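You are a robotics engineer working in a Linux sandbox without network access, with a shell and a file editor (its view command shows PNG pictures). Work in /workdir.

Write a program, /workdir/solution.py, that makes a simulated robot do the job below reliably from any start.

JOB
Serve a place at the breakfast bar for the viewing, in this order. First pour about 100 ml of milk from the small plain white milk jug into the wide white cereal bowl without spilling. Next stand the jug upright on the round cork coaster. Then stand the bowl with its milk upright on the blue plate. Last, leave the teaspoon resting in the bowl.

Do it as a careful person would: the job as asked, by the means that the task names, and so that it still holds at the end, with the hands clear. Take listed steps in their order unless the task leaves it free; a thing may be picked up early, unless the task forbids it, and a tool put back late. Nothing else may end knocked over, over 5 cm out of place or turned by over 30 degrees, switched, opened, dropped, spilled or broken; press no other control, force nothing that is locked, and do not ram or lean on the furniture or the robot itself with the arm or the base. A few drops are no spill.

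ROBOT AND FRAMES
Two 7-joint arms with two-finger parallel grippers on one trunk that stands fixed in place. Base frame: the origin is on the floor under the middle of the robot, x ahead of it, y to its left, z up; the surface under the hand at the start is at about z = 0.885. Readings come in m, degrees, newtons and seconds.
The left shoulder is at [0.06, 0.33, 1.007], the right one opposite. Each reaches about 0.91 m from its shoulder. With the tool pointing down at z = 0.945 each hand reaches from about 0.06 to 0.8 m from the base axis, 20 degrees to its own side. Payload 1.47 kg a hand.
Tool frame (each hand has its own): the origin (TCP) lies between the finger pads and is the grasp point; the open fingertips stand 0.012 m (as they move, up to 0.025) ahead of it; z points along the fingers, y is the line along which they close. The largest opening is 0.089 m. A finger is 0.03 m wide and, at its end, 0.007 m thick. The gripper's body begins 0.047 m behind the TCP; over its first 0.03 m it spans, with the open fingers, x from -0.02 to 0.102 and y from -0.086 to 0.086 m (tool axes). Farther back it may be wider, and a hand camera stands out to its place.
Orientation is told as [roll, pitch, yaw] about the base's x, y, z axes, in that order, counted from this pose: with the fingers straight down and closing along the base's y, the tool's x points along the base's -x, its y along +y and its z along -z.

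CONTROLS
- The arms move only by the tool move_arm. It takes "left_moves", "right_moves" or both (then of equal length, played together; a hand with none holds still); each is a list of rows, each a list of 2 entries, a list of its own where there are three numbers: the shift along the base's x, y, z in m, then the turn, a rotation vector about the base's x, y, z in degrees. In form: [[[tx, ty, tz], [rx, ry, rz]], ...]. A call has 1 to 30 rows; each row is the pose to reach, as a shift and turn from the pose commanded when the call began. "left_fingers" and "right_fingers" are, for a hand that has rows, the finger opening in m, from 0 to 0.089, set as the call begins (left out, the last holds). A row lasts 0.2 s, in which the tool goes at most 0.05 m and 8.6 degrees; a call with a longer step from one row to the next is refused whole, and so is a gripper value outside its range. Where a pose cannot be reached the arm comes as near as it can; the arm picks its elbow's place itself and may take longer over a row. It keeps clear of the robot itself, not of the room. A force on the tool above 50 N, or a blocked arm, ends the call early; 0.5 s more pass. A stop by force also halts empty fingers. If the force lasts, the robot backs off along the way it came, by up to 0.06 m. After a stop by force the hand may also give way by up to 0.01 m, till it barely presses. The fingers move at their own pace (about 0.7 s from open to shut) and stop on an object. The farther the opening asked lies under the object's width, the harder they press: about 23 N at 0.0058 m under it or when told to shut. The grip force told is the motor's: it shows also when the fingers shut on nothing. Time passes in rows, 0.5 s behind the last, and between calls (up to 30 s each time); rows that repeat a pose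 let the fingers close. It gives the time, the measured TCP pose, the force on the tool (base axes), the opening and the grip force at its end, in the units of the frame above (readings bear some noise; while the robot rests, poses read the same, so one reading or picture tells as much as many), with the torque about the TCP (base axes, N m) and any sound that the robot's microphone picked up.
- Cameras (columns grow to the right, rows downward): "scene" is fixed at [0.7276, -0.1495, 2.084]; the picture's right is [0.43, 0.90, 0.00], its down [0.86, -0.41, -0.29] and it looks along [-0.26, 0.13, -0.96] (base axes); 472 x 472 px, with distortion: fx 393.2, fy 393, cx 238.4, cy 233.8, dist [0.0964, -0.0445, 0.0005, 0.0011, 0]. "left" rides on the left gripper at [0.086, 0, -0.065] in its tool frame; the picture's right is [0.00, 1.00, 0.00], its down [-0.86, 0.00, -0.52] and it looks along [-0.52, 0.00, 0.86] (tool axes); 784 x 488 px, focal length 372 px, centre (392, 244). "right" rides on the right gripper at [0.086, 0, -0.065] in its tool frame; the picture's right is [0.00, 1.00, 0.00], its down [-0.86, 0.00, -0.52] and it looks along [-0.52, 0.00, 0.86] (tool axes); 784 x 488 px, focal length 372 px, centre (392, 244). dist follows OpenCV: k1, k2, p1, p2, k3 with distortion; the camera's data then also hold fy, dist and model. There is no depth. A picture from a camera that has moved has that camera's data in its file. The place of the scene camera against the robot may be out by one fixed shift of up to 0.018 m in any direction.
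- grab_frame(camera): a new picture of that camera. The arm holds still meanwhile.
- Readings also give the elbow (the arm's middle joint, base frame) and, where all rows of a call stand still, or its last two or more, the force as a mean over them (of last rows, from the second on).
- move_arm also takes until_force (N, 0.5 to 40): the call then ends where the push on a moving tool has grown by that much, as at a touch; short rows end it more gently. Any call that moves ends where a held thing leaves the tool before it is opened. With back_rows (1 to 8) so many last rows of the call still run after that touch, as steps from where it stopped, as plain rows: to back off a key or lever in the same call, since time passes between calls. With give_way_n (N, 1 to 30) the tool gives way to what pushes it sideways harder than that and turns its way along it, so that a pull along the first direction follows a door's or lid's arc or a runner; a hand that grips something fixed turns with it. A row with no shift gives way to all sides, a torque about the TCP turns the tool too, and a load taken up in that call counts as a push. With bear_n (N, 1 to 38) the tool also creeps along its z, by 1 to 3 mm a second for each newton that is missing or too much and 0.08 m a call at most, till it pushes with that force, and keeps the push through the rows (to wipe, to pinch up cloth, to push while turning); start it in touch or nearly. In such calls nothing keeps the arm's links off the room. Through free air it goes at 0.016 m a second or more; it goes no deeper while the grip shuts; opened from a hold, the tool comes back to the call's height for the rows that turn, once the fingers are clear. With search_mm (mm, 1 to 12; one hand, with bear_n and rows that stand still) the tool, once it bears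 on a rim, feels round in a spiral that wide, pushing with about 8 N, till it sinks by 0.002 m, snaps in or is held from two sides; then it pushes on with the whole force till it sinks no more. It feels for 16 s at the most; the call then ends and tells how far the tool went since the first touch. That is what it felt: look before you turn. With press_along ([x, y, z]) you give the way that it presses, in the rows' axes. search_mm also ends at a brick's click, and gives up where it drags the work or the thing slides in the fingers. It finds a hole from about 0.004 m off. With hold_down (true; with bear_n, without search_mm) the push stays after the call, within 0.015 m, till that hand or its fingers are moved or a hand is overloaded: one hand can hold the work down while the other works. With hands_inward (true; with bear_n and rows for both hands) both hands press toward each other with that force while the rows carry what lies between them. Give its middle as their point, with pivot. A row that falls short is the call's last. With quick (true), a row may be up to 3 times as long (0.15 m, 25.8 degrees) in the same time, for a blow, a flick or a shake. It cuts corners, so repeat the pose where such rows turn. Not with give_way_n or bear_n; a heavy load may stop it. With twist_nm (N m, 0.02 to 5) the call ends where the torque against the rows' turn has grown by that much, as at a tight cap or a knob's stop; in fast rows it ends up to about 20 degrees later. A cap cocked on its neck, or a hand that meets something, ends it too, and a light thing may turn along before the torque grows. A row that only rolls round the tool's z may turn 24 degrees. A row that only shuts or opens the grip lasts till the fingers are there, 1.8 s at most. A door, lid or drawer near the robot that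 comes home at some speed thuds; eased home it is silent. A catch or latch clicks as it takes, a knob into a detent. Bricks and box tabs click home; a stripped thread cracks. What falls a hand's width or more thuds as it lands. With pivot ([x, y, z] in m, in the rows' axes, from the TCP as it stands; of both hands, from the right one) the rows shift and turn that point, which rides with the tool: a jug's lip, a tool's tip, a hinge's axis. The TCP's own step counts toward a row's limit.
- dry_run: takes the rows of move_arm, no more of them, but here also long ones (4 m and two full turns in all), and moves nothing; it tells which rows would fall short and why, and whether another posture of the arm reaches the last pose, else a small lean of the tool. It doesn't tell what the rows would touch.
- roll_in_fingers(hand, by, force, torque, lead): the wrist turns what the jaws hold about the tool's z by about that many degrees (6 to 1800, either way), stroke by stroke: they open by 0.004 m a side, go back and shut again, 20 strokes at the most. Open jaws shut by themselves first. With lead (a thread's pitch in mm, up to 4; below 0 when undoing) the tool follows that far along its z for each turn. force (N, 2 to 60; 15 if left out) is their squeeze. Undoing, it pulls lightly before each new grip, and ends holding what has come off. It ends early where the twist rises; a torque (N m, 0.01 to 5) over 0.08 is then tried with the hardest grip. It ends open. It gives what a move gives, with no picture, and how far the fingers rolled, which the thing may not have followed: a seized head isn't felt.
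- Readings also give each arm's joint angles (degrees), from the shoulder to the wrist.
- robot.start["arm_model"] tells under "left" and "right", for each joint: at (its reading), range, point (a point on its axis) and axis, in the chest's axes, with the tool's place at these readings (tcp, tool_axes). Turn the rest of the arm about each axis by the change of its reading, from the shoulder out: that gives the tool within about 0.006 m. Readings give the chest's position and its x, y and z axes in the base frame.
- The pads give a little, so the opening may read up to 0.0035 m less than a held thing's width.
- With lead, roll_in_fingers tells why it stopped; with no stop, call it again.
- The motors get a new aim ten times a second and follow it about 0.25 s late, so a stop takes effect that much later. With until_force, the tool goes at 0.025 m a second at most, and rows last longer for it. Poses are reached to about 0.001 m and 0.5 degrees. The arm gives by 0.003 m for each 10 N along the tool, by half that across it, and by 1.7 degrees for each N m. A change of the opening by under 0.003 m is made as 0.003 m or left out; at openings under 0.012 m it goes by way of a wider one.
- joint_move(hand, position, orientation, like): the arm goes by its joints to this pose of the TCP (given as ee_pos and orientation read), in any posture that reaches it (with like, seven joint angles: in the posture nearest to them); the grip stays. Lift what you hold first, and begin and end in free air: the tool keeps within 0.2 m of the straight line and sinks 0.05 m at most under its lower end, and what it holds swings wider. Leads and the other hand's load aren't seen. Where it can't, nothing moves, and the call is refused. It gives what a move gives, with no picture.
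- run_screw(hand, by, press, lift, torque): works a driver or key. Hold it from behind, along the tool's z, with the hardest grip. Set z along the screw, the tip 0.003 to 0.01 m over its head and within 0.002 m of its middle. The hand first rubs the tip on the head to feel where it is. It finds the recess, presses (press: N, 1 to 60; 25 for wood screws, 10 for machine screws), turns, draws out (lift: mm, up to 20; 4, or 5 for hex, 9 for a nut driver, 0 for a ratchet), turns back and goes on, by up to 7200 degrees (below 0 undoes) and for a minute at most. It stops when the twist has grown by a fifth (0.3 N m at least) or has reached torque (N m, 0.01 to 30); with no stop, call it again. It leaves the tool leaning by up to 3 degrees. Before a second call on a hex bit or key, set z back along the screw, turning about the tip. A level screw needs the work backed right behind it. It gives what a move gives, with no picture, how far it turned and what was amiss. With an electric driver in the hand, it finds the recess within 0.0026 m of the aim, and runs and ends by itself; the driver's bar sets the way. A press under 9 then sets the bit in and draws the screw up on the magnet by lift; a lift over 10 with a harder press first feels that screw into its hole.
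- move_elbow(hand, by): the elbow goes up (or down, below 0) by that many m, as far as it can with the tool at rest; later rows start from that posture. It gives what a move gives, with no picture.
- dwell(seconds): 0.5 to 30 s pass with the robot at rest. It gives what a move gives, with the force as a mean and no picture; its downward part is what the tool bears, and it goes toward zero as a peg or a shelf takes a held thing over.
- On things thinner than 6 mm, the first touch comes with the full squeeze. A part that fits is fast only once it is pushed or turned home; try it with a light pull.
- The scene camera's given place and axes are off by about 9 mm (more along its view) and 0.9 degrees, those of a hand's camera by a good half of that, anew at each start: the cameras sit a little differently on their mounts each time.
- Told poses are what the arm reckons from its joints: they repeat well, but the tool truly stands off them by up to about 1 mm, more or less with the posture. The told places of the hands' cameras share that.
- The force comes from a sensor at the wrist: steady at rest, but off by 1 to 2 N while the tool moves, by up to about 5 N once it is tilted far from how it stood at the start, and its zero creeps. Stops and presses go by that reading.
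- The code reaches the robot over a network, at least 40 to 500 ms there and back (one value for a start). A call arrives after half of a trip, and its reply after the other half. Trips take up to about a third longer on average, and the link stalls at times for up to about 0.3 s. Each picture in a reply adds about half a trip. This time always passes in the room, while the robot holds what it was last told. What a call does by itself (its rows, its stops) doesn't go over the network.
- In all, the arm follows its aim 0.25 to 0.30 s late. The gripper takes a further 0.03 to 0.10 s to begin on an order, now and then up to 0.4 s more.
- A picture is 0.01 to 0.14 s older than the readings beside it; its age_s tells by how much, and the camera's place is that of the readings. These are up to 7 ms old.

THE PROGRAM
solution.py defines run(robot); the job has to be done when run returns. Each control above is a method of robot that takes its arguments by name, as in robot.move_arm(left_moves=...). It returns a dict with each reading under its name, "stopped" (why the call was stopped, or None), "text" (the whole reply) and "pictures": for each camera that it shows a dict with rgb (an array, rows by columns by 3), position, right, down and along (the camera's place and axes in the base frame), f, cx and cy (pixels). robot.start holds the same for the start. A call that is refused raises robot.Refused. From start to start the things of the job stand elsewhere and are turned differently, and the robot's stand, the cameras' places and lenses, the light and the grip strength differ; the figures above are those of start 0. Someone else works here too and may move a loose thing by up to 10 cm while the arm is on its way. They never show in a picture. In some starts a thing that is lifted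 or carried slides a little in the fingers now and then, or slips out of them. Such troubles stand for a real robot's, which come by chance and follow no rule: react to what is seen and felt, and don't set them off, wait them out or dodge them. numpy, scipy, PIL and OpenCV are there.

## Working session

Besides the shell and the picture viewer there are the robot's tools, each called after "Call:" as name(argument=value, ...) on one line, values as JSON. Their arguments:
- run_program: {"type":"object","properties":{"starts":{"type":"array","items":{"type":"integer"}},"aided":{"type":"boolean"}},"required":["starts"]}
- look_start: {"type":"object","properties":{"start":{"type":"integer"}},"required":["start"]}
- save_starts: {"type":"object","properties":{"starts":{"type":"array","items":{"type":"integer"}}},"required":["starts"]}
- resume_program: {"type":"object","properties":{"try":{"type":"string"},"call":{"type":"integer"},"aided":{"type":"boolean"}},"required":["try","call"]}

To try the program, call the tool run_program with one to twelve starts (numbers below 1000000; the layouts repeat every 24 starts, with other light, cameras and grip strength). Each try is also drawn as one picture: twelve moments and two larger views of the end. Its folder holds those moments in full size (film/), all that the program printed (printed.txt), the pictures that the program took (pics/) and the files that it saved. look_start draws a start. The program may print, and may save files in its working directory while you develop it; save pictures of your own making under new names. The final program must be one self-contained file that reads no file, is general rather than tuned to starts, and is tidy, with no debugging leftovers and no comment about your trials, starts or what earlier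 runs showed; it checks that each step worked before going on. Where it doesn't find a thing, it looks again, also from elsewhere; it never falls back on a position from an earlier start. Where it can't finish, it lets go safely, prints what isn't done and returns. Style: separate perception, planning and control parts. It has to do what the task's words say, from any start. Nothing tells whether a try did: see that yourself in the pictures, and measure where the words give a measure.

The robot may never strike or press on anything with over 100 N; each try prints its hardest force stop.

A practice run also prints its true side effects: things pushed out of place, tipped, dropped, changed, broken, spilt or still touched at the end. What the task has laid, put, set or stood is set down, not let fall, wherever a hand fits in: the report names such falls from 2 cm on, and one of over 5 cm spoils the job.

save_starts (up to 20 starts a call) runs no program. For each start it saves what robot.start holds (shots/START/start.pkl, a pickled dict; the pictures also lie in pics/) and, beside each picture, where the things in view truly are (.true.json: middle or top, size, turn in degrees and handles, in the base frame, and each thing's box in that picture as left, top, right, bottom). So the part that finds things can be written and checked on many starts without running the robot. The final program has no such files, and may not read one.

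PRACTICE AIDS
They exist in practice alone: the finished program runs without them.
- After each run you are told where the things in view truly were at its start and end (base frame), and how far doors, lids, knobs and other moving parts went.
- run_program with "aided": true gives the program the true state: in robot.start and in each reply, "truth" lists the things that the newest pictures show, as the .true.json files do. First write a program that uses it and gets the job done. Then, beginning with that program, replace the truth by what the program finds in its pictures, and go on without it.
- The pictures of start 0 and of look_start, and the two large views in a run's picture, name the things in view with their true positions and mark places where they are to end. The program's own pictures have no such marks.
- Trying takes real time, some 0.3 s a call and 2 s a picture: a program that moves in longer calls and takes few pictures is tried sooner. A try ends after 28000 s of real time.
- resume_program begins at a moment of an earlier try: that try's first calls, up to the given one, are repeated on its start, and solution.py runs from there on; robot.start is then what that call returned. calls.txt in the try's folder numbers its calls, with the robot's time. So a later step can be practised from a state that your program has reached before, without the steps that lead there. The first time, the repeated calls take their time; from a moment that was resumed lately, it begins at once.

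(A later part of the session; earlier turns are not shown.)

```bash
cd /workdir; ls -la . dev runs pics | head -120; cat dev/p0_head.py
```

```text
.:
total 44
drwxr-xr-x  7 agent agent 4096 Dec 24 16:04 .
drwxr-xr-x 22 root  root  4096 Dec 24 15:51 ..
drwxr-xr-x  2 agent agent 4096 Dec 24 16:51 dev
drwxr-xr-x  2 agent agent 4096 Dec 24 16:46 pics
drwxr-xr-x  7 agent agent 4096 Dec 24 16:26 runs
drwxr-xr-x 42 agent agent 4096 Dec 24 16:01 shots
-rw-r--r--  1 agent agent 8864 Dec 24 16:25 solution.py
drwxr-xr-x  3 agent agent 4096 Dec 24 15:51 start0
-rw-r--r--  1 agent agent  688 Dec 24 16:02 tools_dump.py

dev:
total 88
drwxr-xr-x 2 agent agent 4096 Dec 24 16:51 .
drwxr-xr-x 7 agent agent 4096 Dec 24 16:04 ..
-rw-r--r-- 1 agent agent 1752 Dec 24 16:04 ex1.py
-rw-r--r-- 1 agent agent 2345 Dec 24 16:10 ex2.py
-rw-r--r-- 1 agent agent 1647 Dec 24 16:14 ex3.py
-rw-r--r-- 1 agent agent 2859 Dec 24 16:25 ex4.py
-rw-r--r-- 1 agent agent 2377 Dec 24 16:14 exlib.py
-rw-r--r-- 1 agent agent 1837 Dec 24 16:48 fingerfit.py
-rw-r--r-- 1 agent agent 1999 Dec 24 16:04 kin.py
-rw-r--r-- 1 agent agent 1629 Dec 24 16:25 model9.py
-rw-r--r-- 1 agent agent  542 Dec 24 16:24 mos.py
-rw-r--r-- 1 agent agent 5391 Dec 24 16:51 p0_head.py
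-rw-r--r-- 1 agent agent 9015 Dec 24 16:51 p1_view.py
-rw-r--r-- 1 agent agent 5637 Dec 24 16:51 p2_find.py
-rw-r--r-- 1 agent agent 1467 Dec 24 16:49 t_hand.py
-rw-r--r-- 1 agent agent  798 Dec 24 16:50 t_pl.py
-rw-r--r-- 1 agent agent  957 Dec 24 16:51 t_scene.py
-rw-r--r-- 1 agent agent 1319 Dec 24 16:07 util.py

pics:
total 13364
drwxr-xr-x 2 agent agent    4096 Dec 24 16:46 .
drwxr-xr-x 7 agent agent    4096 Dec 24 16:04 ..
-rw-r--r-- 1 agent agent 2391493 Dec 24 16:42 m0.png
-rw-r--r-- 1 agent agent 1801975 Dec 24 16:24 m1.png
-rw-r--r-- 1 agent agent  947697 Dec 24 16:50 r.png
-rw-r--r-- 1 agent agent 1142725 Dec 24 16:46 r2.png
-rw-r--r-- 1 agent agent 3585655 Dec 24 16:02 scenes0.png
-rw-r--r-- 1 agent agent 3798949 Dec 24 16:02 scenes1.png

runs:
total 28
drwxr-xr-x 7 agent agent 4096 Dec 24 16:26 .
drwxr-xr-x 7 agent agent 4096 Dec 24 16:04 ..
drwxr-xr-x 3 agent agent 4096 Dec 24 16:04 003_start2
drwxr-xr-x 4 agent agent 4096 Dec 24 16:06 004_start12
drwxr-xr-x 4 agent agent 4096 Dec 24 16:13 005_start9
drwxr-xr-x 4 agent agent 4096 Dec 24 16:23 006_start9
drwxr-xr-x 4 agent agent 4096 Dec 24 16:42 007_start9
"""Serve a place at the breakfast bar.

Pour 100 ml of milk from the jug into the bowl, stand the jug on the coaster,
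stand the bowl on the blue plate and leave the teaspoon resting in the bowl.

Parts: geometry, shapes, perception, planning, control, the job.
Lengths are in metres, angles in degrees; a pose is a 4 x 4 matrix.
"""
from collections import namedtuple

import cv2
import numpy as np
from scipy.spatial.transform import Rotation

# =============================================================================
# Geometry
# =============================================================================

TOOL_DOWN = np.diag([-1.0, 1.0, -1.0])  # tool axes at orientation [0, 0, 0]
inv = np.linalg.inv


def pose_of(position=(0, 0, 0), axes=None):
    pose = np.eye(4)
    pose[:3, 3] = position
    if axes is not None:
        pose[:3, :3] = axes
    return pose


def shift(x=0.0, y=0.0, z=0.0):
    return pose_of((x, y, z))


def turn(axis, angle):
    return pose_of(axes=Rotation.from_euler(axis, angle, degrees=True).as_matrix())


def standing(xy, height, heading=0.0):
    """Pose of an upright thing whose foot is at this place."""
    return shift(xy[0], xy[1], height) @ turn("z", heading)


def aimed(heading, pitch):
    """Tool pointing along a heading and pitched down, its camera on top."""
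    return turn("z", heading) @ turn("y", pitch) @ pose_of(axes=[[0, 0, 1], [0, -1, 0], [1, 0, 0]])


def moved(pose, points):
    """Points (n, 3) carried by one pose or by a stack of poses."""
    return points @ np.swapaxes(pose[..., :3, :3], -1, -2) + pose[..., None, :3, 3]


def wrapped(angle):
    return (angle + 180.0) % 360.0 - 180.0


def bearing(vector):
    return np.degrees(np.arctan2(vector[..., 1], vector[..., 0]))


def heading_of(pose):
    return bearing(pose[..., :3, 0])


def tilt_of(pose):
    return np.degrees(np.arccos(np.clip(pose[2, 2], -1, 1)))


def apart(a, b):
    """Level distance between two poses."""
    return np.linalg.norm(a[:2, 3] - b[:2, 3])


def turned_by(a, b):
    return np.degrees(Rotation.from_matrix(a[:3, :3] @ b[:3, :3].T).magnitude())


def ring(radius, height, count):
    angle = np.linspace(-np.pi, np.pi, count, endpoint=False)
    return np.c_[radius * np.cos(angle), radius * np.sin(angle), np.full(count, height)]


def box(xs, ys, zs):
    return np.array([(x, y, z) for x in xs for y in ys for z in zs], float)


# =============================================================================
# Shapes
#
# A thing's frame has its origin in the middle of its foot, with z up.  The
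# jug's x points to its spout, the spoon's x from its handle to its head.
# =============================================================================

BAR = 0.885  # height of the bar top

JUG_HEIGHT, JUG_RIM, JUG_WALL, JUG_SPOUT = 0.1, 0.0297, 0.0029, 0.008
JUG_HANDLE = np.array([(-0.033, 0.088), (-0.039, 0.0905), (-0.045, 0.091), (-0.053, 0.0895),
                       (-0.060, 0.086), (-0.066, 0.080), (-0.0705, 0.070)])  # its back: x, z
JUG_HANDLE_WIDTH = 0.0115
BOWL_HEIGHT, BOWL_RIM, BOWL_WALL = 0.068, 0.0742, 0.002
COASTER_HEIGHT, COASTER_RIM = 0.006, 0.05
PLATE_HEIGHT, PLATE_RIM, PLATE_WELL = 0.0225, 0.0922, 0.013  # it lies on a larger plate
SPOON_HEIGHT = 0.008

# An edge to look for: points on it, its direction there, and the sign of the
# change in brightness from its left to its right (0 where that isn't known).
Outline = namedtuple("Outline", "points tangents signs")


def outline(points, sign, closed=False):
    points = np.asarray(points, float)
    step = np.roll(points, -1, 0) - np.roll(points, 1, 0) if closed else np.gradient(points, axis=0)
    tangents = step / np.linalg.norm(step, axis=1, keepdims=True)
    return Outline(points, tangents, np.full(len(points), sign))


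def joined(*outlines):
    return Outline(*(np.concatenate(parts) for parts in zip(*outlines)))


def jug_rim(inset, count=72):
    angle = np.linspace(-180, 180, count, endpoint=False)
    radius = JUG_RIM - inset + JUG_SPOUT * np.exp(-np.abs(angle / 20.0) ** 1.6)
    return ring(radius, JUG_HEIGHT, count)


def jug_outline():
    along = np.linspace(0.5, len(JUG_HANDLE) - 1, 16)
    x, z = (np.interp(along, np.arange(len(JUG_HANDLE)), JUG_HANDLE[:, i]) for i in (0, 1))
    sides = [outline(np.c_[x, np.full(len(x), side * JUG_HANDLE_WIDTH / 2), z - 0.002], 0)
             for side in (-1, 1)]
    return joined(outline(jug_rim(JUG_WALL), 1, True), outline(jug_rim(0.0), 0, True), *sides)


def finger_outline():
    """Edges of the fully open fingers as the hand's camera sees them, in the tool frame."""
    edges = FINGER_EDGES
    parts = []
    for start, end in np.array(edges):
        points = np.linspace(start, end, 12)
        parts += [outline(points, 1), outline(points * (1, -1, 1), -1)]
    return joined(*parts)


FINGER_EDGES = [[[0.0106, 0.0444, 0.0108], [-0.0118, 0.0445, 0.0108]], [[-0.0155, 0.045, 0.007], [-0.0156, 0.045, -0.0125]], [[0.0146, 0.0503, 0.0108], [0.0145, 0.0473, 0.0108]], [[0.0145, 0.0518, 0.0011], [0.0145, 0.0517, 0.0089]], [[0.0146, 0.053, -0.0165], [0.0146, 0.053, -0.0074]]]
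JUG_OUTLINE = jug_outline()
BOWL_OUTLINE = outline(ring(BOWL_RIM - BOWL_WALL / 2, BOWL_HEIGHT, 120), 0, True)
COASTER_OUTLINE = outline(ring(COASTER_RIM, COASTER_HEIGHT, 72), -1, True)
PLATE_OUTLINE = outline(ring(PLATE_RIM, PLATE_HEIGHT, 120), 1, True)
FINGER_OUTLINE = finger_outline()
```

```bash
cd /workdir; cat dev/p1_view.py dev/p2_find.py
```

```text
# =============================================================================
# Perception
# =============================================================================

Sighting = namedtuple("Sighting", "pose score")


class View:
    """A picture together with the place of the camera that took it."""

    def __init__(self, picture, correction=np.eye(4)):
        told = pose_of(picture["position"],
                       np.c_[picture["right"], picture["down"], picture["along"]])
        self.camera = told @ correction
        self.focal = np.array([picture["f"], picture.get("fy", picture["f"])])
        self.centre = np.array([picture["cx"], picture["cy"]]) - 0.5
        self.distortion = picture.get("dist")
        rgb = cv2.GaussianBlur(picture["rgb"].astype(np.float32), (0, 0), 0.8)
        grey = rgb.mean(axis=2)
        white = np.median(rgb[grey >= np.percentile(grey, 60)], axis=0)
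        logs = np.log(rgb / white.astype(np.float32) + 0.05)
        self.light = logs.mean(axis=2)  # log of the brightness: near 0 on the bar
        self.warmth = logs[..., 0] - logs[..., 2]  # red against blue: near 0 on white
        self.clear = np.ones(grey.shape, np.uint8)  # 0 where something hides the bar

    def pixels(self, points):
        local = (points - self.camera[:3, 3]) @ self.camera[:3, :3]
        flat = np.clip(local[..., :2] / np.maximum(local[..., 2:], 1e-3), -3, 3)
        if self.distortion is not None:
            k1, k2, p1, p2, k3 = self.distortion
            x, y = flat[..., 0], flat[..., 1]
            r = np.minimum(x * x + y * y, 1.5)
            gain = 1 + k1 * r + k2 * r ** 2 + k3 * r ** 3
            flat = np.stack([x * gain + 2 * p1 * x * y + p2 * (r + 2 * x * x),
                             y * gain + p1 * (r + 2 * y * y) + 2 * p2 * x * y], -1)
        return flat * self.focal + self.centre

    def hide(self, points, margin=6):
        """Leave out of every search what the hull of these points covers."""
        hull = cv2.convexHull(np.round(self.pixels(points)).astype(np.int32))
        cv2.fillConvexPoly(self.clear, hull, 0)
        cv2.polylines(self.clear, [hull], True, 0, 2 * margin)

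    def sample(self, image, pixels):
        pixels = pixels.astype(np.float32)
        return cv2.remap(image, pixels[..., 0], pixels[..., 1], cv2.INTER_LINEAR,
                         borderMode=cv2.BORDER_REPLICATE)

    def shows(self, pixels):
        pixels = pixels.astype(np.float32)
        return cv2.remap(self.clear, pixels[..., 0], pixels[..., 1], cv2.INTER_NEAREST) > 0

    def grain(self, point):
        """Length that one pixel covers at a point."""
        return max((point - self.camera[:3, 3]) @ self.camera[:3, 2], 0.05) / self.focal[0]


class Plan:
    """A view redrawn from above on a level plane: rows run along y, columns along x."""

    def __init__(self, view, centre, half, height, cell):
        steps = np.arange(-round(half / cell), round(half / cell) + 1) * cell
        self.xy = np.stack(np.meshgrid(steps + centre[0], steps + centre[1]), -1)
        self.cell = cell
        pixels = view.pixels(np.dstack([self.xy, np.full(self.xy.shape[:2], height)]))
        blur = 0.5 * cell / view.grain(np.array([centre[0], centre[1], height]))
        self.light, self.warmth = (
            view.sample(cv2.GaussianBlur(image, (0, 0), blur) if blur > 0.7 else image, pixels)
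            for image in (view.light, view.warmth))
        self.seen = view.shows(pixels).astype(np.float32)

    def offsets(self, reach):
        steps = np.arange(-round(reach / self.cell), round(reach / self.cell) + 1) * self.cell
        return np.meshgrid(steps, steps)

    def mean_under(self, image, kernel, least=0.35):
        """Mean of the image under a kernel at each place; NaN where too little is seen."""
        kernel = kernel.astype(np.float32) / kernel.sum()
        share = correlate(self.seen, kernel)
        total = correlate(image * self.seen, kernel)
        return np.where(share > least, total / np.maximum(share, 1e-3), np.nan)

    def band(self, inner, outer):
        distance = np.hypot(*self.offsets(outer))
        return (distance >= inner) & (distance <= outer)

    def roundness(self, image, radius, sign=0):
        """How well edges, faint or strong, lie along a circle about each place.

        With a sign, only edges count where the image rises (1) or falls (-1) outward.
        """
        gx, gy = (cv2.Sobel(image, cv2.CV_32F, *d) / 8 for d in ((1, 0), (0, 1)))
        size = np.sqrt(gx * gx + gy * gy + 0.008 ** 2)
        gx, gy = gx * self.seen / size, gy * self.seen / size
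        x, y = self.offsets(radius + 3 * self.cell)
        kernel = np.exp(-0.5 * ((np.hypot(x, y) - radius) / (0.8 * self.cell)) ** 2)
        kernel /= kernel.sum()
        angle = np.arctan2(y, x)
        if sign:
            gx, gy = sign * gx, sign * gy
        else:
            gx, gy, angle = gx * gx - gy * gy, 2 * gx * gy, 2 * angle
        total = correlate(gx, kernel * np.cos(angle)) + correlate(gy, kernel * np.sin(angle))
        return total / np.maximum(correlate(self.seen, kernel), 0.6)

    def peaks(self, score, count, spacing):
        """Places of the highest scores, as (row, column)."""
        score = np.nan_to_num(score, nan=-np.inf)
        found = []
        while len(found) < count and score.max() > -np.inf:
            index = np.unravel_index(score.argmax(), score.shape)
            found.append(index)
            score = np.where(np.linalg.norm(self.xy - self.xy[index], axis=2) < spacing,
                             -np.inf, score)
        return found


def correlate(image, kernel):
    return cv2.filter2D(image.astype(np.float32), -1, kernel.astype(np.float32),
                        borderType=cv2.BORDER_CONSTANT)


def edge_profiles(view, image, shape, pose, offsets):
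    """Slope of the image across each point of an outline, at offsets in pixels."""
    at = view.pixels(moved(pose, shape.points))
    along = view.pixels(moved(pose, shape.points + 1e-4 * shape.tangents)) - at
    along /= np.linalg.norm(along, axis=-1, keepdims=True) + 1e-12
    across = np.stack([-along[..., 1], along[..., 0]], -1)
    probes = (at[..., None, :] + offsets[:, None] * across[..., None, :]).reshape(
        -1, len(shape.points) * len(offsets), 2)
    a, b = (np.repeat(v.reshape(-1, len(shape.points), 2), len(offsets), 1) for v in (along, across))
    slope = sum(view.sample(image, probes + s * a + 0.75 * b) - view.sample(image, probes + s * a - 0.75 * b)
                for s in (-1.5, 0.0, 1.5)) / 4.5
    slope = slope.reshape(at.shape[:-1] + (len(offsets),))
    signs = shape.signs[:, None]
    slope = np.where(signs == 0, np.abs(slope), slope * signs)
    return slope, view.shows(probes).reshape(slope.shape), at, across


def edge_score(view, image, shape, poses):
    """Share of an outline, at each of many poses, that lies on edges."""
    slope, seen = edge_profiles(view, image, shape, poses, np.zeros(1))[:2]
    support = slope / np.sqrt(slope ** 2 + 0.01 ** 2) * seen
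    return support.sum(axis=(-1, -2)) / np.maximum(seen.sum(axis=(-1, -2)), 0.6 * len(shape.points))


def nudged(pose, step):
    return pose @ pose_of(step[:3], Rotation.from_rotvec(step[3:], degrees=True).as_matrix())


def fit_outline(view, image, shape, pose, play, spans):
    """Pull an outline onto the edges of an image.

    play tells how far the pose may be off, along and about its own axes; spans
    are the distances in pixels over which each round looks for edges.  The
    score is the share of the visible outline that ends on a clear edge.
    """
    play = np.asarray(play, float)
    state = np.zeros(6)  # in units of play
    for span in spans:
        offsets = np.linspace(-span, span, 4 * int(np.ceil(span)) + 1)
        now = nudged(pose, state * play)
        slope, seen, at, across = edge_profiles(view, image, shape, now, offsets)
        best = (slope * seen * np.exp(-0.5 * (offsets / span) ** 2))[:, 1:-1].argmax(axis=1) + 1
        rows = np.arange(len(best))
        low, top, high = (slope[rows, best + i] for i in (-1, 0, 1))
        bend = np.minimum(low - 2 * top + high, -1e-6)
        miss = offsets[best] + np.clip((low - high) / (2 * bend), -1, 1) * (offsets[1] - offsets[0])
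        trust = np.clip(top / 0.012, 0, 1) ** 2 * seen[rows, best]
        rates = np.stack([((view.pixels(moved(nudged(pose, (state + 1e-3 * unit) * play), shape.points))
                            - at) * across).sum(axis=1) / 1e-3 for unit in np.eye(6)], 1)
        step = np.zeros(6)
        for scale in (span, span / 2, span / 3, span / 3):
            weight = trust / (1 + ((miss - rates @ step) / scale) ** 2) ** 2
            step = np.linalg.solve(rates.T * weight @ rates + np.eye(6), rates.T * weight @ miss - state)
        state += step
    visible = seen[:, len(offsets) // 2]
    hits = trust * (np.abs(miss - rates @ step) < 0.6 * span)
    return Sighting(nudged(pose, state * play), hits.sum() / max(visible.sum(), 0.35 * len(visible)))


def calibrate_camera(view, tool):
    """How the hand's camera truly sits, from where its open fingers show."""
    local = inv(view.camera) @ tool
    shape = FINGER_OUTLINE._replace(points=moved(local, FINGER_OUTLINE.points),
                                    tangents=FINGER_OUTLINE.tangents @ local[:3, :3].T)
    side, depth = np.linspace(-0.011, 0.011, 23), np.linspace(-0.02, 0.02, 17)
    poses = view.camera @ np.array([shift(*step) for step in box(side, side, depth)])
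    soft = cv2.GaussianBlur(view.light, (0, 0), 2.5) * 0.1
    start = poses[edge_score(view, soft, shape, poses).argmax()]
    fit = fit_outline(view, view.light, shape, start, [0.004] * 3 + [0.3] * 3, (8, 5, 3, 2, 2))
    return Sighting(inv(fit.pose) @ view.camera, fit.score)


def find_disc(view, centre, half, shape, tinted):
    """A round thing that differs in colour from what lies about it, or None."""
    radius, height, sign = np.hypot(*shape.points[0, :2]), BAR + shape.points[0, 2], shape.signs[0]
    plan = Plan(view, centre, half + radius, height, 0.002)
    score = (plan.roundness(plan.warmth, radius, sign)
             * plan.mean_under(tinted(plan.warmth), plan.band(0, radius - 0.003), 0.2) ** 2)
    for index in plan.peaks(score, 1, radius):
        pose = standing(plan.xy[index], BAR)
        span = max(2.0, 0.004 / view.grain(pose[:3, 3]))
        fit = fit_outline(view, view.warmth, shape, pose, [0.005, 0.005, 0, 0, 0, 0], (span, max(2.0, span / 2)))
        if score[index] > 0.15 and fit.score > 0.6:
            return Sighting(fit.pose, score[index])
    return None


def find_coaster(view, centre, half):
    return find_disc(view, centre, half, COASTER_OUTLINE, lambda warmth: warmth > 0.35)


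def find_plate(view, centre, half):
    return find_disc(view, centre, half, PLATE_OUTLINE, lambda warmth: warmth < -0.03)


def whiteness(plan, inner, outer):
    """Share of a ring about each place that is light and without colour."""
    white = (plan.light > -0.75) & (np.abs(plan.warmth - 0.05) < 0.22)
    return plan.mean_under(white, plan.band(inner, outer), 0.2)


def find_bowls(view, centre, half, foot=BAR, count=1):
    """The likeliest places of the bowl, best first."""
    grain = view.grain(np.array([centre[0], centre[1], foot + BOWL_HEIGHT]))
    plan = Plan(view, centre, half + BOWL_RIM, foot + BOWL_HEIGHT, np.clip(1.5 * grain, 0.0015, 0.003))
    score = plan.roundness(plan.light, BOWL_RIM - BOWL_WALL) * whiteness(plan, 0, BOWL_RIM - 0.005) ** 3
    found = []
    for index in plan.peaks(score, count + 2, 0.02):
        pose = standing(plan.xy[index], foot)
        span = max(2.0, 0.004 / grain)
        fit = fit_outline(view, view.light, BOWL_OUTLINE, pose, [0.005, 0.005, 0, 0, 0, 0],
                          (span, max(2.0, 0.002 / grain)))
        found.append(Sighting(fit.pose, fit.score * score[index]))
    return sorted(found, key=lambda s: -s.score)[:count]


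def find_jugs(view, centre, half, foot=BAR, count=1):
    """The likeliest poses of the jug, best first."""
    grain = view.grain(np.array([centre[0], centre[1], foot + JUG_HEIGHT]))
    plan = Plan(view, centre, half + JUG_RIM, foot + JUG_HEIGHT, np.clip(1.5 * grain, 0.001, 0.002))
    score = plan.roundness(plan.light, JUG_RIM - JUG_WALL / 2) * whiteness(plan, 0, JUG_RIM) ** 2
    near = np.array([-1, 0, 1]) * plan.cell
    trials = np.array([standing(xy, 0, heading) for xy in box(near, near, [0])
                       for heading in range(0, 360, 6)])
    found = []
    for index in plan.peaks(score, 2 * count + 4, 0.008):
        poses = standing(plan.xy[index], foot) @ trials
        pose = poses[edge_score(view, view.light, JUG_OUTLINE, poses).argmax()]
        fit = fit_outline(view, view.light, JUG_OUTLINE, pose, [0.003, 0.003, 0, 0, 0, 5],
                          (max(1.5, 0.002 / grain), 1.5))
        found.append(Sighting(fit.pose, edge_score(view, view.light, JUG_OUTLINE, fit.pose[None])[0]))
    return sorted(found, key=lambda s: -s.score)[:count]


def spoon_distance(x, y):
    """Distance from the spoon's shape as seen from above; 0 within it."""
    head = (np.hypot((x - 0.046) / 0.023, y / 0.0145) - 1) * 0.0145
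    stem = np.hypot(np.maximum(np.abs(x + 0.022) - 0.044, 0), y) - np.interp(x, (-0.06, 0.015), (0.004, 0.002))
    return np.maximum(np.minimum(head, stem), 0), head < 0


def find_spoons(view, centre, half, foot=BAR, count=1):
    """The likeliest poses of the spoon, best first."""
    grain = view.grain(np.array([centre[0], centre[1], foot]))
    plan = Plan(view, centre, half + 0.07, foot + SPOON_HEIGHT, 0.002)
    grey = np.clip(plan.light * 80 + 220, 0, 255).astype(np.uint8)
    odd = np.abs(grey.astype(np.float32) - cv2.medianBlur(grey, 31)) / 80
    odd = np.clip(odd / 0.35, 0, 1)
    x, y = plan.offsets(0.088)
    blur = max(0.003, 1.5 * grain)
    best, best_heading = np.full(odd.shape, -1.0), np.zeros(odd.shape)

    def match(heading):
        c, s = np.cos(np.radians(heading)), np.sin(np.radians(heading))
        distance, head = spoon_distance(c * x + s * y, c * y - s * x)
        stem = plan.mean_under(odd, (distance == 0) & ~head, 0.5)
        around = plan.mean_under(odd, (distance > blur) & (distance < blur + 0.01), 0.5)
        return np.nan_to_num(np.sqrt(np.maximum(stem * plan.mean_under(odd, head, 0.5), 0)) - 1.5 * around, nan=-1)

    for heading in range(0, 360, 5):
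        score = match(heading)
        best_heading[score > best] = heading
        best = np.maximum(best, score)
    return [Sighting(standing(plan.xy[index], foot, best_heading[index]), best[index])
            for index in plan.peaks(best, count, 0.05)]
```

```bash
cd /workdir; cat dev/kin.py dev/exlib.py dev/ex3.py dev/ex4.py dev/t_scene.py dev/t_hand.py dev/util.py dev/mos.py
```

```text
import numpy as np
from scipy.spatial.transform import Rotation as Rot
R0=np.diag([-1.,1.,-1.])
def rpy2R(o): return Rot.from_euler('xyz',o,degrees=True).as_matrix()@R0
def R2rpy(R): return Rot.from_matrix(R@R0.T).as_euler('xyz',degrees=True)
def rod(a,t):
    c,s=np.cos(t),np.sin(t); x,y,z=a; C=1-c
    return np.array([[c+x*x*C,x*y*C-z*s,x*z*C+y*s],[y*x*C+z*s,c+y*y*C,y*z*C-x*s],[z*x*C-y*s,z*y*C+x*s,c+z*z*C]])
class Chain:
    def __init__(s,start,hand):
        m=start['arm_model'][hand]; A=np.array(start['chest axes']).T; o=np.array(start['chest position'])
        s.q0=np.radians(m['at']); s.lim=np.radians(m['range'])
        s.pt=np.array(m['point'])@A.T+o; ax=np.array(m['axis'])@A.T; s.ax=ax/np.linalg.norm(ax,axis=1)[:,None]
        s.p0=A@np.array(m['tcp'])+o; s.R0=Rot.from_matrix(A@np.array(m['tool_axes']).T).as_matrix()
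    def fk(s,q):
        R=np.eye(3); t=np.zeros(3); P=[];Ax=[]
        for i in range(7):
            P.append(R@s.pt[i]+t); Ax.append(R@s.ax[i])
            Q=rod(s.ax[i],q[i]-s.q0[i]); t=t+R@(s.pt[i]-Q@s.pt[i]); R=R@Q
        return R@s.p0+t,R@s.R0,np.array(P),np.array(Ax)
    def ik(s,p,R,q,it=120):
        q=np.array(q,float)
        for _ in range(it):
            pp,RR,P,A=s.fk(q)
            e=np.r_[p-pp,0.3*Rot.from_matrix(R@RR.T).as_rotvec()]
            if np.linalg.norm(e)<2e-4: return q,True
            J=np.vstack([np.cross(A,pp-P).T,0.3*A.T])
            dq=J.T@np.linalg.solve(J@J.T+1e-3*np.eye(6),e)
            dq*=min(1,0.3/np.abs(dq).max())
            q=np.clip(q+dq,s.lim[:,0]+.03,s.lim[:,1]-.03)
        return q,False
CAMP=np.array([0.086,0,-0.065]); ca,sa=0.8556,0.5176
CAMR=np.array([[0,1,0],[-ca,0,-sa],[-sa,0,ca]]).T
def view_pose(target,az,el,dist,under=False):
    az,el=np.radians([az,el])
    al=np.array([np.cos(az)*np.cos(el),np.sin(az)*np.cos(el),-np.sin(el)])
    rt=np.array([np.sin(az),-np.cos(az),0])*(-1 if under else 1)
    C=np.c_[rt,np.cross(al,rt),al]; R=C@CAMR.T
    return np.array(target)-dist*al-R@CAMP,R
def pitchR(az,pitch):
    a,p=np.radians([az,pitch])
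    z=np.array([np.cos(a)*np.cos(p),np.sin(a)*np.cos(p),-np.sin(p)]); x=np.array([np.cos(a)*np.sin(p),np.sin(a)*np.sin(p),np.cos(p)])
    return np.c_[x,np.cross(z,x),z]
def T_(p,R=np.eye(3)):
    T=np.eye(4); T[:3,:3]=R; T[:3,3]=p; return T
def Rz(a): return Rot.from_euler('z',a,degrees=True).as_matrix()
def Ry(a): return Rot.from_euler('y',a,degrees=True).as_matrix()
inv=np.linalg.inv
class X:
    def __init__(s,robot):
        s.r=robot; s.last=robot.start
        s.ch={h:Chain(robot.start,h) for h in('left','right')} if 'arm_model' in robot.start else None
        s.T={t['name']:t for t in robot.start.get('truth',[])}
    def up(s,r):
        if 'left_ee_pos' in r: s.last=r
        for t in r.get('truth',[]):
            if 'size' in t: s.T[t['name']]=t
        if r.get('stopped'): print('STOPPED',r['stopped'])
        for l in r['text'].split('\n'):
            if 'sound' in l or 'heard' in l: print(l)
        return r
    def pose(s,h): return T_(s.last[h+'_ee_pos'],rpy2R(s.last[h+'_orientation']))
    def jm(s,h,T,seed=None):
        qq,ok=s.ch[h].ik(T[:3,3],T[:3,:3],np.radians(s.last[h+'_joint angles'] if seed is None else seed))
        return s.up(s.r.joint_move(hand=h,position=T[:3,3].tolist(),orientation=R2rpy(T[:3,:3]).tolist(),**({'like':np.degrees(qq).tolist()} if ok else {})))
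    def rows(s,h,Ts,**k):
        A=s.pose(h)
        rows=[[(T[:3,3]-A[:3,3]).tolist(),Rot.from_matrix(T[:3,:3]@A[:3,:3].T).as_rotvec(degrees=True).tolist()] for T in Ts]
        if 'g' in k: k[h+'_fingers']=k.pop('g')
        return s.up(s.r.move_arm(**{h+'_moves':rows},**k))
    def go(s,h,B,v=0.1,w=20,**k):
        A=s.pose(h); d=B[:3,3]-A[:3,3]; rv=Rot.from_matrix(B[:3,:3]@A[:3,:3].T).as_rotvec()
        n=int(min(30,max(3,np.ceil(1.57*max(np.linalg.norm(d)/v,np.degrees(np.linalg.norm(rv))/w)/0.2))))
        u=(1-np.cos(np.pi*np.arange(1,n+1)/n))/2
        return s.rows(h,[T_(A[:3,3]+d*t,Rot.from_rotvec(rv*t).as_matrix()@A[:3,:3]) for t in u],**k)
    def grip(s,h,g,n=5):
        r=s.up(s.r.move_arm(**{h+'_moves':[[[0,0,0],[0,0,0]]]*n,h+'_fingers':g})); return r[h+'_finger_gap'],r[h+'_finger_force']
    def weigh(s,h,t=0.6):
        r=s.up(s.r.dwell(seconds=t)); return r[h+'_mean force'],r[h+'_ft_torque'],r[h+'_finger_gap'],r['clock']
    def pic(s,c): return s.up(s.r.grab_frame(camera=c))
def run(robot):
    x=X(robot); H='right'
    x.jm('left',T_([0.08,0.68,1.25],pitchR(90,80)),[-90,-20,0,90,0,100,0])
    j=x.T['milk jug']; b=np.array(x.T['cereal bowl']['centre'])
    J=T_(np.array(j['centre'])*[1,1,0]+[0,0,0.885],Rz(j['yaw']+180))@T_([0.0165,0,0])
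    G=lambda h:T_([-0.006,0,h],pitchR(0,42))
    x.jm(H,T_([0,0,0.12])@J@G(0.094)@T_([0,0,-0.06]),[20,20,0,80,0,60,0]); x.pic(H)
    x.go(H,J@G(0.094)@T_([0,0,-0.06])); x.pic(H)
    for h in (0.11,0.102,0.094,0.086,0.078,0.07):
        x.go(H,J@G(h)); print(h,x.grip(H,0.0),x.last['right_force']); x.grip(H,0.089)
    x.go(H,J@G(0.092)); x.pic(H); print('empty',x.weigh(H))
    print(x.grip(H,0.0)); x.pic(H)
    x.go(H,T_([0,0,0.03])@J@G(0.092)); print('held',x.weigh(H)); x.pic(H)
    x.go(H,T_([0,0,0.1])@J@G(0.092))
    lip=np.array([0.036,0,0.1]); az=-60
    def P(t):
        lp=b*[1,1,0]+Rz(az)@[-0.02,0,0]+[0,0,0.953+np.interp(t,[0,30,55,90],[0.125,0.09,0.045,0.04])]
        return T_(lp,Rz(az)@Ry(t))@T_(-lip)@G(0.092)
    x.go(H,T_([0.55,-0.2,1.1],pitchR(-20,42)))
    x.go(H,P(0)); print(x.last['right_joint angles'])
    p,R=view_pose(b+[0,0,0.03],-100,35,0.33,False); x.jm('left',T_(p,R),[70,20,0,80,0,60,0])
    x.pic(H); x.pic('left')
    for t in (35,45,50,55,60,65,70,75):
        print('before',x.weigh(H))
        u=(1-np.cos(np.pi*np.arange(1,21)/20))/2
        x.rows(H,[P(t*k) for k in u]); print(t,x.last['right_joint angles'])
        x.pic('left')
        for k in range(3): print('   ',x.weigh(H))
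        x.pic(H)
        x.rows(H,[P(t*(1-k)) for k in u])
        print('after',t,x.weigh(H)); x.pic(H)
        print(x.T['milk jug'],x.T['cereal bowl'])
def run(robot):
    robot.start.update(MODEL9) if 'arm_model' not in robot.start else None
    x=X(robot); H='right'
    x.up(robot.dwell(seconds=0.5))
    x.ch={h:Chain(MODEL9,h) for h in('left','right')}
    b=np.array([0.364,-0.442,0.885]); c=np.array([0.857,-0.149,0.891]); pl=np.array([0.35,-0.035,0.90])
    G=T_([-0.006,0,0.092],pitchR(0,42))
    x.jm('left',T_([0.3,0.4,1.25],pitchR(20,80)),[-10,-20,0,90,0,100,0])
    lip=np.array([0.036,0,0.1]); az=-60
    def P(t):
        lp=b*[1,1,0]+Rz(az)@[-0.02,0,0]+[0,0,0.953+np.interp(t,[0,30,55,90],[0.125,0.09,0.045,0.04])]
        return T_(lp,Rz(az)@Ry(t))@T_(-lip)@G
    x.go(H,P(25)); x.pic(H); x.go(H,P(0))
    x.go(H,T_([0.55,-0.25,1.1],pitchR(-10,42)))
    C=T_(c,Rz(13))
    x.go(H,T_([-0.1,0,0.08])@C@G); x.pic(H)
    x.go(H,T_([0,0,0.015])@C@G); print(x.weigh(H))
    r=x.go(H,T_([0,0,-0.01])@C@G,v=0.01,until_force=3); print(r['text']); print(x.weigh(H))
    x.grip(H,0.089); x.go(H,x.pose(H)@T_([0,0,-0.08])); x.pic(H); print(x.T['milk jug'])
    x.go(H,T_([0.55,-0.3,1.15],pitchR(-10,70)))
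    beta=0; lean=20
    B=T_([0,0,0],Rz(beta))@T_([0.0705,0,0.063],Ry(lean)@pitchR(-90,90))
    x.jm(H,T_(b+[0,0,0.1])@B); x.pic(H); x.grip(H,0.04)
    x.go(H,T_(b)@B@T_([0,0,-0.05])); x.go(H,T_(b)@B); x.pic(H); print('empty',x.weigh(H))
    print(x.grip(H,0.0),x.weigh(H)); x.pic(H); print(x.T['cereal bowl'])
    x.go(H,T_(b+[0,0,0.04])@B); print('held',x.weigh(H)); x.pic(H); print(x.T['cereal bowl'])
    x.go(H,T_(b+[0,0,0.07])@B)
    x.go(H,T_(pl+[0,0,0.055],Rz(60))@B); x.pic(H); print(x.T['cereal bowl'],x.weigh(H))
    r=x.go(H,T_(pl+[0,0,-0.02],Rz(60))@B,v=0.02,until_force=3); print(r['text']); print(x.weigh(H)); x.pic(H); print(x.T['cereal bowl'])
    x.grip(H,0.03); x.go(H,x.pose(H)@T_([0,0,-0.06])); x.pic(H); print(x.T['cereal bowl'])
    x.go(H,T_([0,0,0.1])@x.pose(H))
    x.jm(H,T_([0.08,-0.68,1.25],pitchR(-90,80)),[-90,-20,0,90,0,100,0])
    H='left'
    S=T_([0.387,0.292,0.885],Rz(158)); GS=T_([-0.02,0,0.0265],pitchR(180,90))
    x.jm(H,T_([0,0,0.1])@S@GS); x.pic(H); x.grip(H,0.035)
    x.go(H,T_([0,0,0.01])@S@GS); x.pic(H)
    r=x.go(H,T_([0,0,-0.01])@S@GS,v=0.01,until_force=2); print(r['text'])
    x.go(H,T_([0,0,0.003])@x.pose(H)); print(x.weigh(H),x.last['left_ee_pos'])
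    GS=inv(S)@x.pose(H)
    print(x.grip(H,0.0),x.weigh(H)); x.pic(H)
    x.go(H,T_([0,0,0.15])@S@GS); x.pic(H); print(x.T['teaspoon'],x.weigh(H))
    bb=np.array(x.T['cereal bowl']['centre'])-[0,0,0.034]
    E=T_(bb,Rz(130))@T_([-0.004,0,0.012],Ry(28))@T_([-0.045,0,0])
    x.go(H,T_([0,0,0.1])@E@GS); x.pic(H)
    x.go(H,T_([0,0,0.015])@E@GS); x.pic(H)
    r=x.go(H,T_([0,0,-0.01])@E@GS,v=0.01,until_force=1.5); print(r['text'],(T_([0,0,0])@E@GS)[:3,3]); x.pic(H); print(x.T['teaspoon'])
    x.grip(H,0.03); x.go(H,x.pose(H)@T_([0,0,-0.08])); x.pic(H); print(x.T['teaspoon'],x.T['cereal bowl'])
from t_hand import *
def jugtrue(t):
    h=t['yaw']+180; return standing(t['centre'],BAR,h)@shift(0.016)
for s in range(40):
    d=pickle.load(open(f'../shots/{s}/start.pkl','rb')); T=truth(s); v=View(d['pictures']['scene'])
    t0=time.time(); o=f'{s:2d}'
    C=(0.58,0.1); H=0.62
    e=lambda r,p:f'{np.linalg.norm(r.pose[:2,3]-np.array(p)[:2])*1000:3.0f}({r.score:.2f})'
    for n,f in(('side plate',find_plate),('coaster',find_coaster)):
        r=f(v,C,H); o+=' |'+n[:4]+' '+(e(r,T[n]['centre']) if r else 'NONE')
    o+=' |bowl '+' '.join(e(r,T['cereal bowl']['centre']) for r in find_bowls(v,C,H,count=2))
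    J=jugtrue(T['milk jug'])
    o+=' |jug '+' '.join(e(r,J[:2,3])+f'{wrapped(heading_of(r.pose)-heading_of(J)):4.0f}' for r in find_jugs(v,C,H,count=3))
    o+=' |spoon '+' '.join(e(r,T['teaspoon']['centre'])+f"{wrapped(heading_of(r.pose)-T['teaspoon']['yaw']):4.0f}" for r in find_spoons(v,C,H,count=2))
    print(o,f'{time.time()-t0:.1f}s')
exec(open('p0_head.py').read()+open('p1_view.py').read()+open('p2_find.py').read())
import pickle,json,time,sys
np.set_printoptions(precision=4,suppress=True,linewidth=150)
def toolpose(d,h): return pose_of(d[h+'_ee_pos'],Rotation.from_euler('xyz',d[h+'_orientation'],degrees=True).as_matrix()@TOOL_DOWN)
def truth(s):
    T={}
    for c in ['left','right','scene']:
        for t in json.load(open(f'../shots/{s}/pics/000_{c}.true.json'))['things']:
            if 'size' in t: T[t['name']]=t
    return T
if __name__=='__main__':
  err={0:[],1:[]}
  for s in range(40):
    d=pickle.load(open(f'../shots/{s}/start.pkl','rb')); T=truth(s)
    for h in('left','right'):
        t0=time.time(); c=calibrate_camera(View(d['pictures'][h]),toolpose(d,h)); o=f'{s} {h} {c.score:.2f} {c.pose[:3,3]*1000} {time.time()-t0:.2f}s'
        for k,corr in enumerate((np.eye(4),c.pose)):
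            v=View(d['pictures'][h],corr)
            for n,f in (('side plate',find_plate),('coaster',find_coaster),('cereal bowl',lambda *a:find_bowls(*a)[0])):
                p=np.array(T[n]['centre']); px=v.pixels(p)
                if not(100<px[0]<684 and 60<px[1]<290): continue
                r=f(v,p[:2]+.02,0.12)
                if r is None: o+=f' {n} NONE'; continue
                e=(r.pose[:2,3]-p[:2])*1000; err[k].append(e)
                if k: o+=f' | {n} {e.round(1)} {r.score:.2f}'
        print(o)
  for k in err: print(np.median(err[k],0),np.median(np.abs(err[k]),0))
import json,numpy as np,cv2
from PIL import Image
def loadpic(path):
    d=json.load(open(path.replace('.png','.json')))
    for k in('position','right','down','along','dist'):
        if k in d: d[k]=np.array(d[k])
    d['rgb']=np.array(Image.open(path).convert('RGB')); return d
def proj(c,P):
    d=np.asarray(P)-c['position']; z=d@c['along']; x=d@c['right']/z; y=d@c['down']/z
    if 'dist' in c:
        k1,k2,p1,p2,k3=c['dist']; r=x*x+y*y; g=1+k1*r+k2*r*r+k3*r**3
        x,y=x*g+2*p1*x*y+p2*(r+2*x*x),y*g+p1*(r+2*y*y)+2*p2*x*y
    return np.stack([c['f']*x+c['cx'],c.get('fy',c['f'])*y+c['cy']],-1)
def rect(c,o,u,v,ur,vr,res=0.0002,grid=0.01):
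    U,V=np.meshgrid(np.arange(ur[0],ur[1],res),np.arange(vr[1],vr[0],-res))
    px=proj(c,np.array(o)+U[...,None]*np.array(u)+V[...,None]*np.array(v)).astype(np.float32)-0.5
    im=cv2.remap(c['rgb'],px[...,0],px[...,1],cv2.INTER_CUBIC)
    lo,hi=np.percentile(im,[3,99]); im=np.clip((im-lo)*255/(hi-lo),0,255).astype(np.uint8).copy()
    if grid:
        for a in np.arange(np.ceil(ur[0]/grid),ur[1]/grid):
            for b in np.arange(np.ceil(vr[0]/grid),vr[1]/grid):
                x=int(round((a*grid-ur[0])/res)); y=int(round((vr[1]-b*grid)/res))
                cv2.drawMarker(im,(x,y),(255,0,0) if a and b else (0,255,0),cv2.MARKER_CROSS,7,1)
    return im
import sys,glob
from PIL import Image,ImageDraw
def mos(files,out,cols=3,scale=0.65):
    ims=[Image.open(f).convert('RGB') for f in files]
    w,h=int(784*scale),int(488*scale)
    im=Image.new('RGB',(w*cols,h*((len(ims)+cols-1)//cols)))
    for i,(x,f) in enumerate(zip(ims,files)):
        x.thumbnail((w,h)); ImageDraw.Draw(x).text((3,3),f.split('/')[-1],fill=(255,0,0)); im.paste(x,((i%cols)*w,(i//cols)*h))
    im.save(out)
if __name__=='__main__':
    mos(sys.argv[4:],'/workdir/pics/'+sys.argv[1],int(sys.argv[2]),float(sys.argv[3]))
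```

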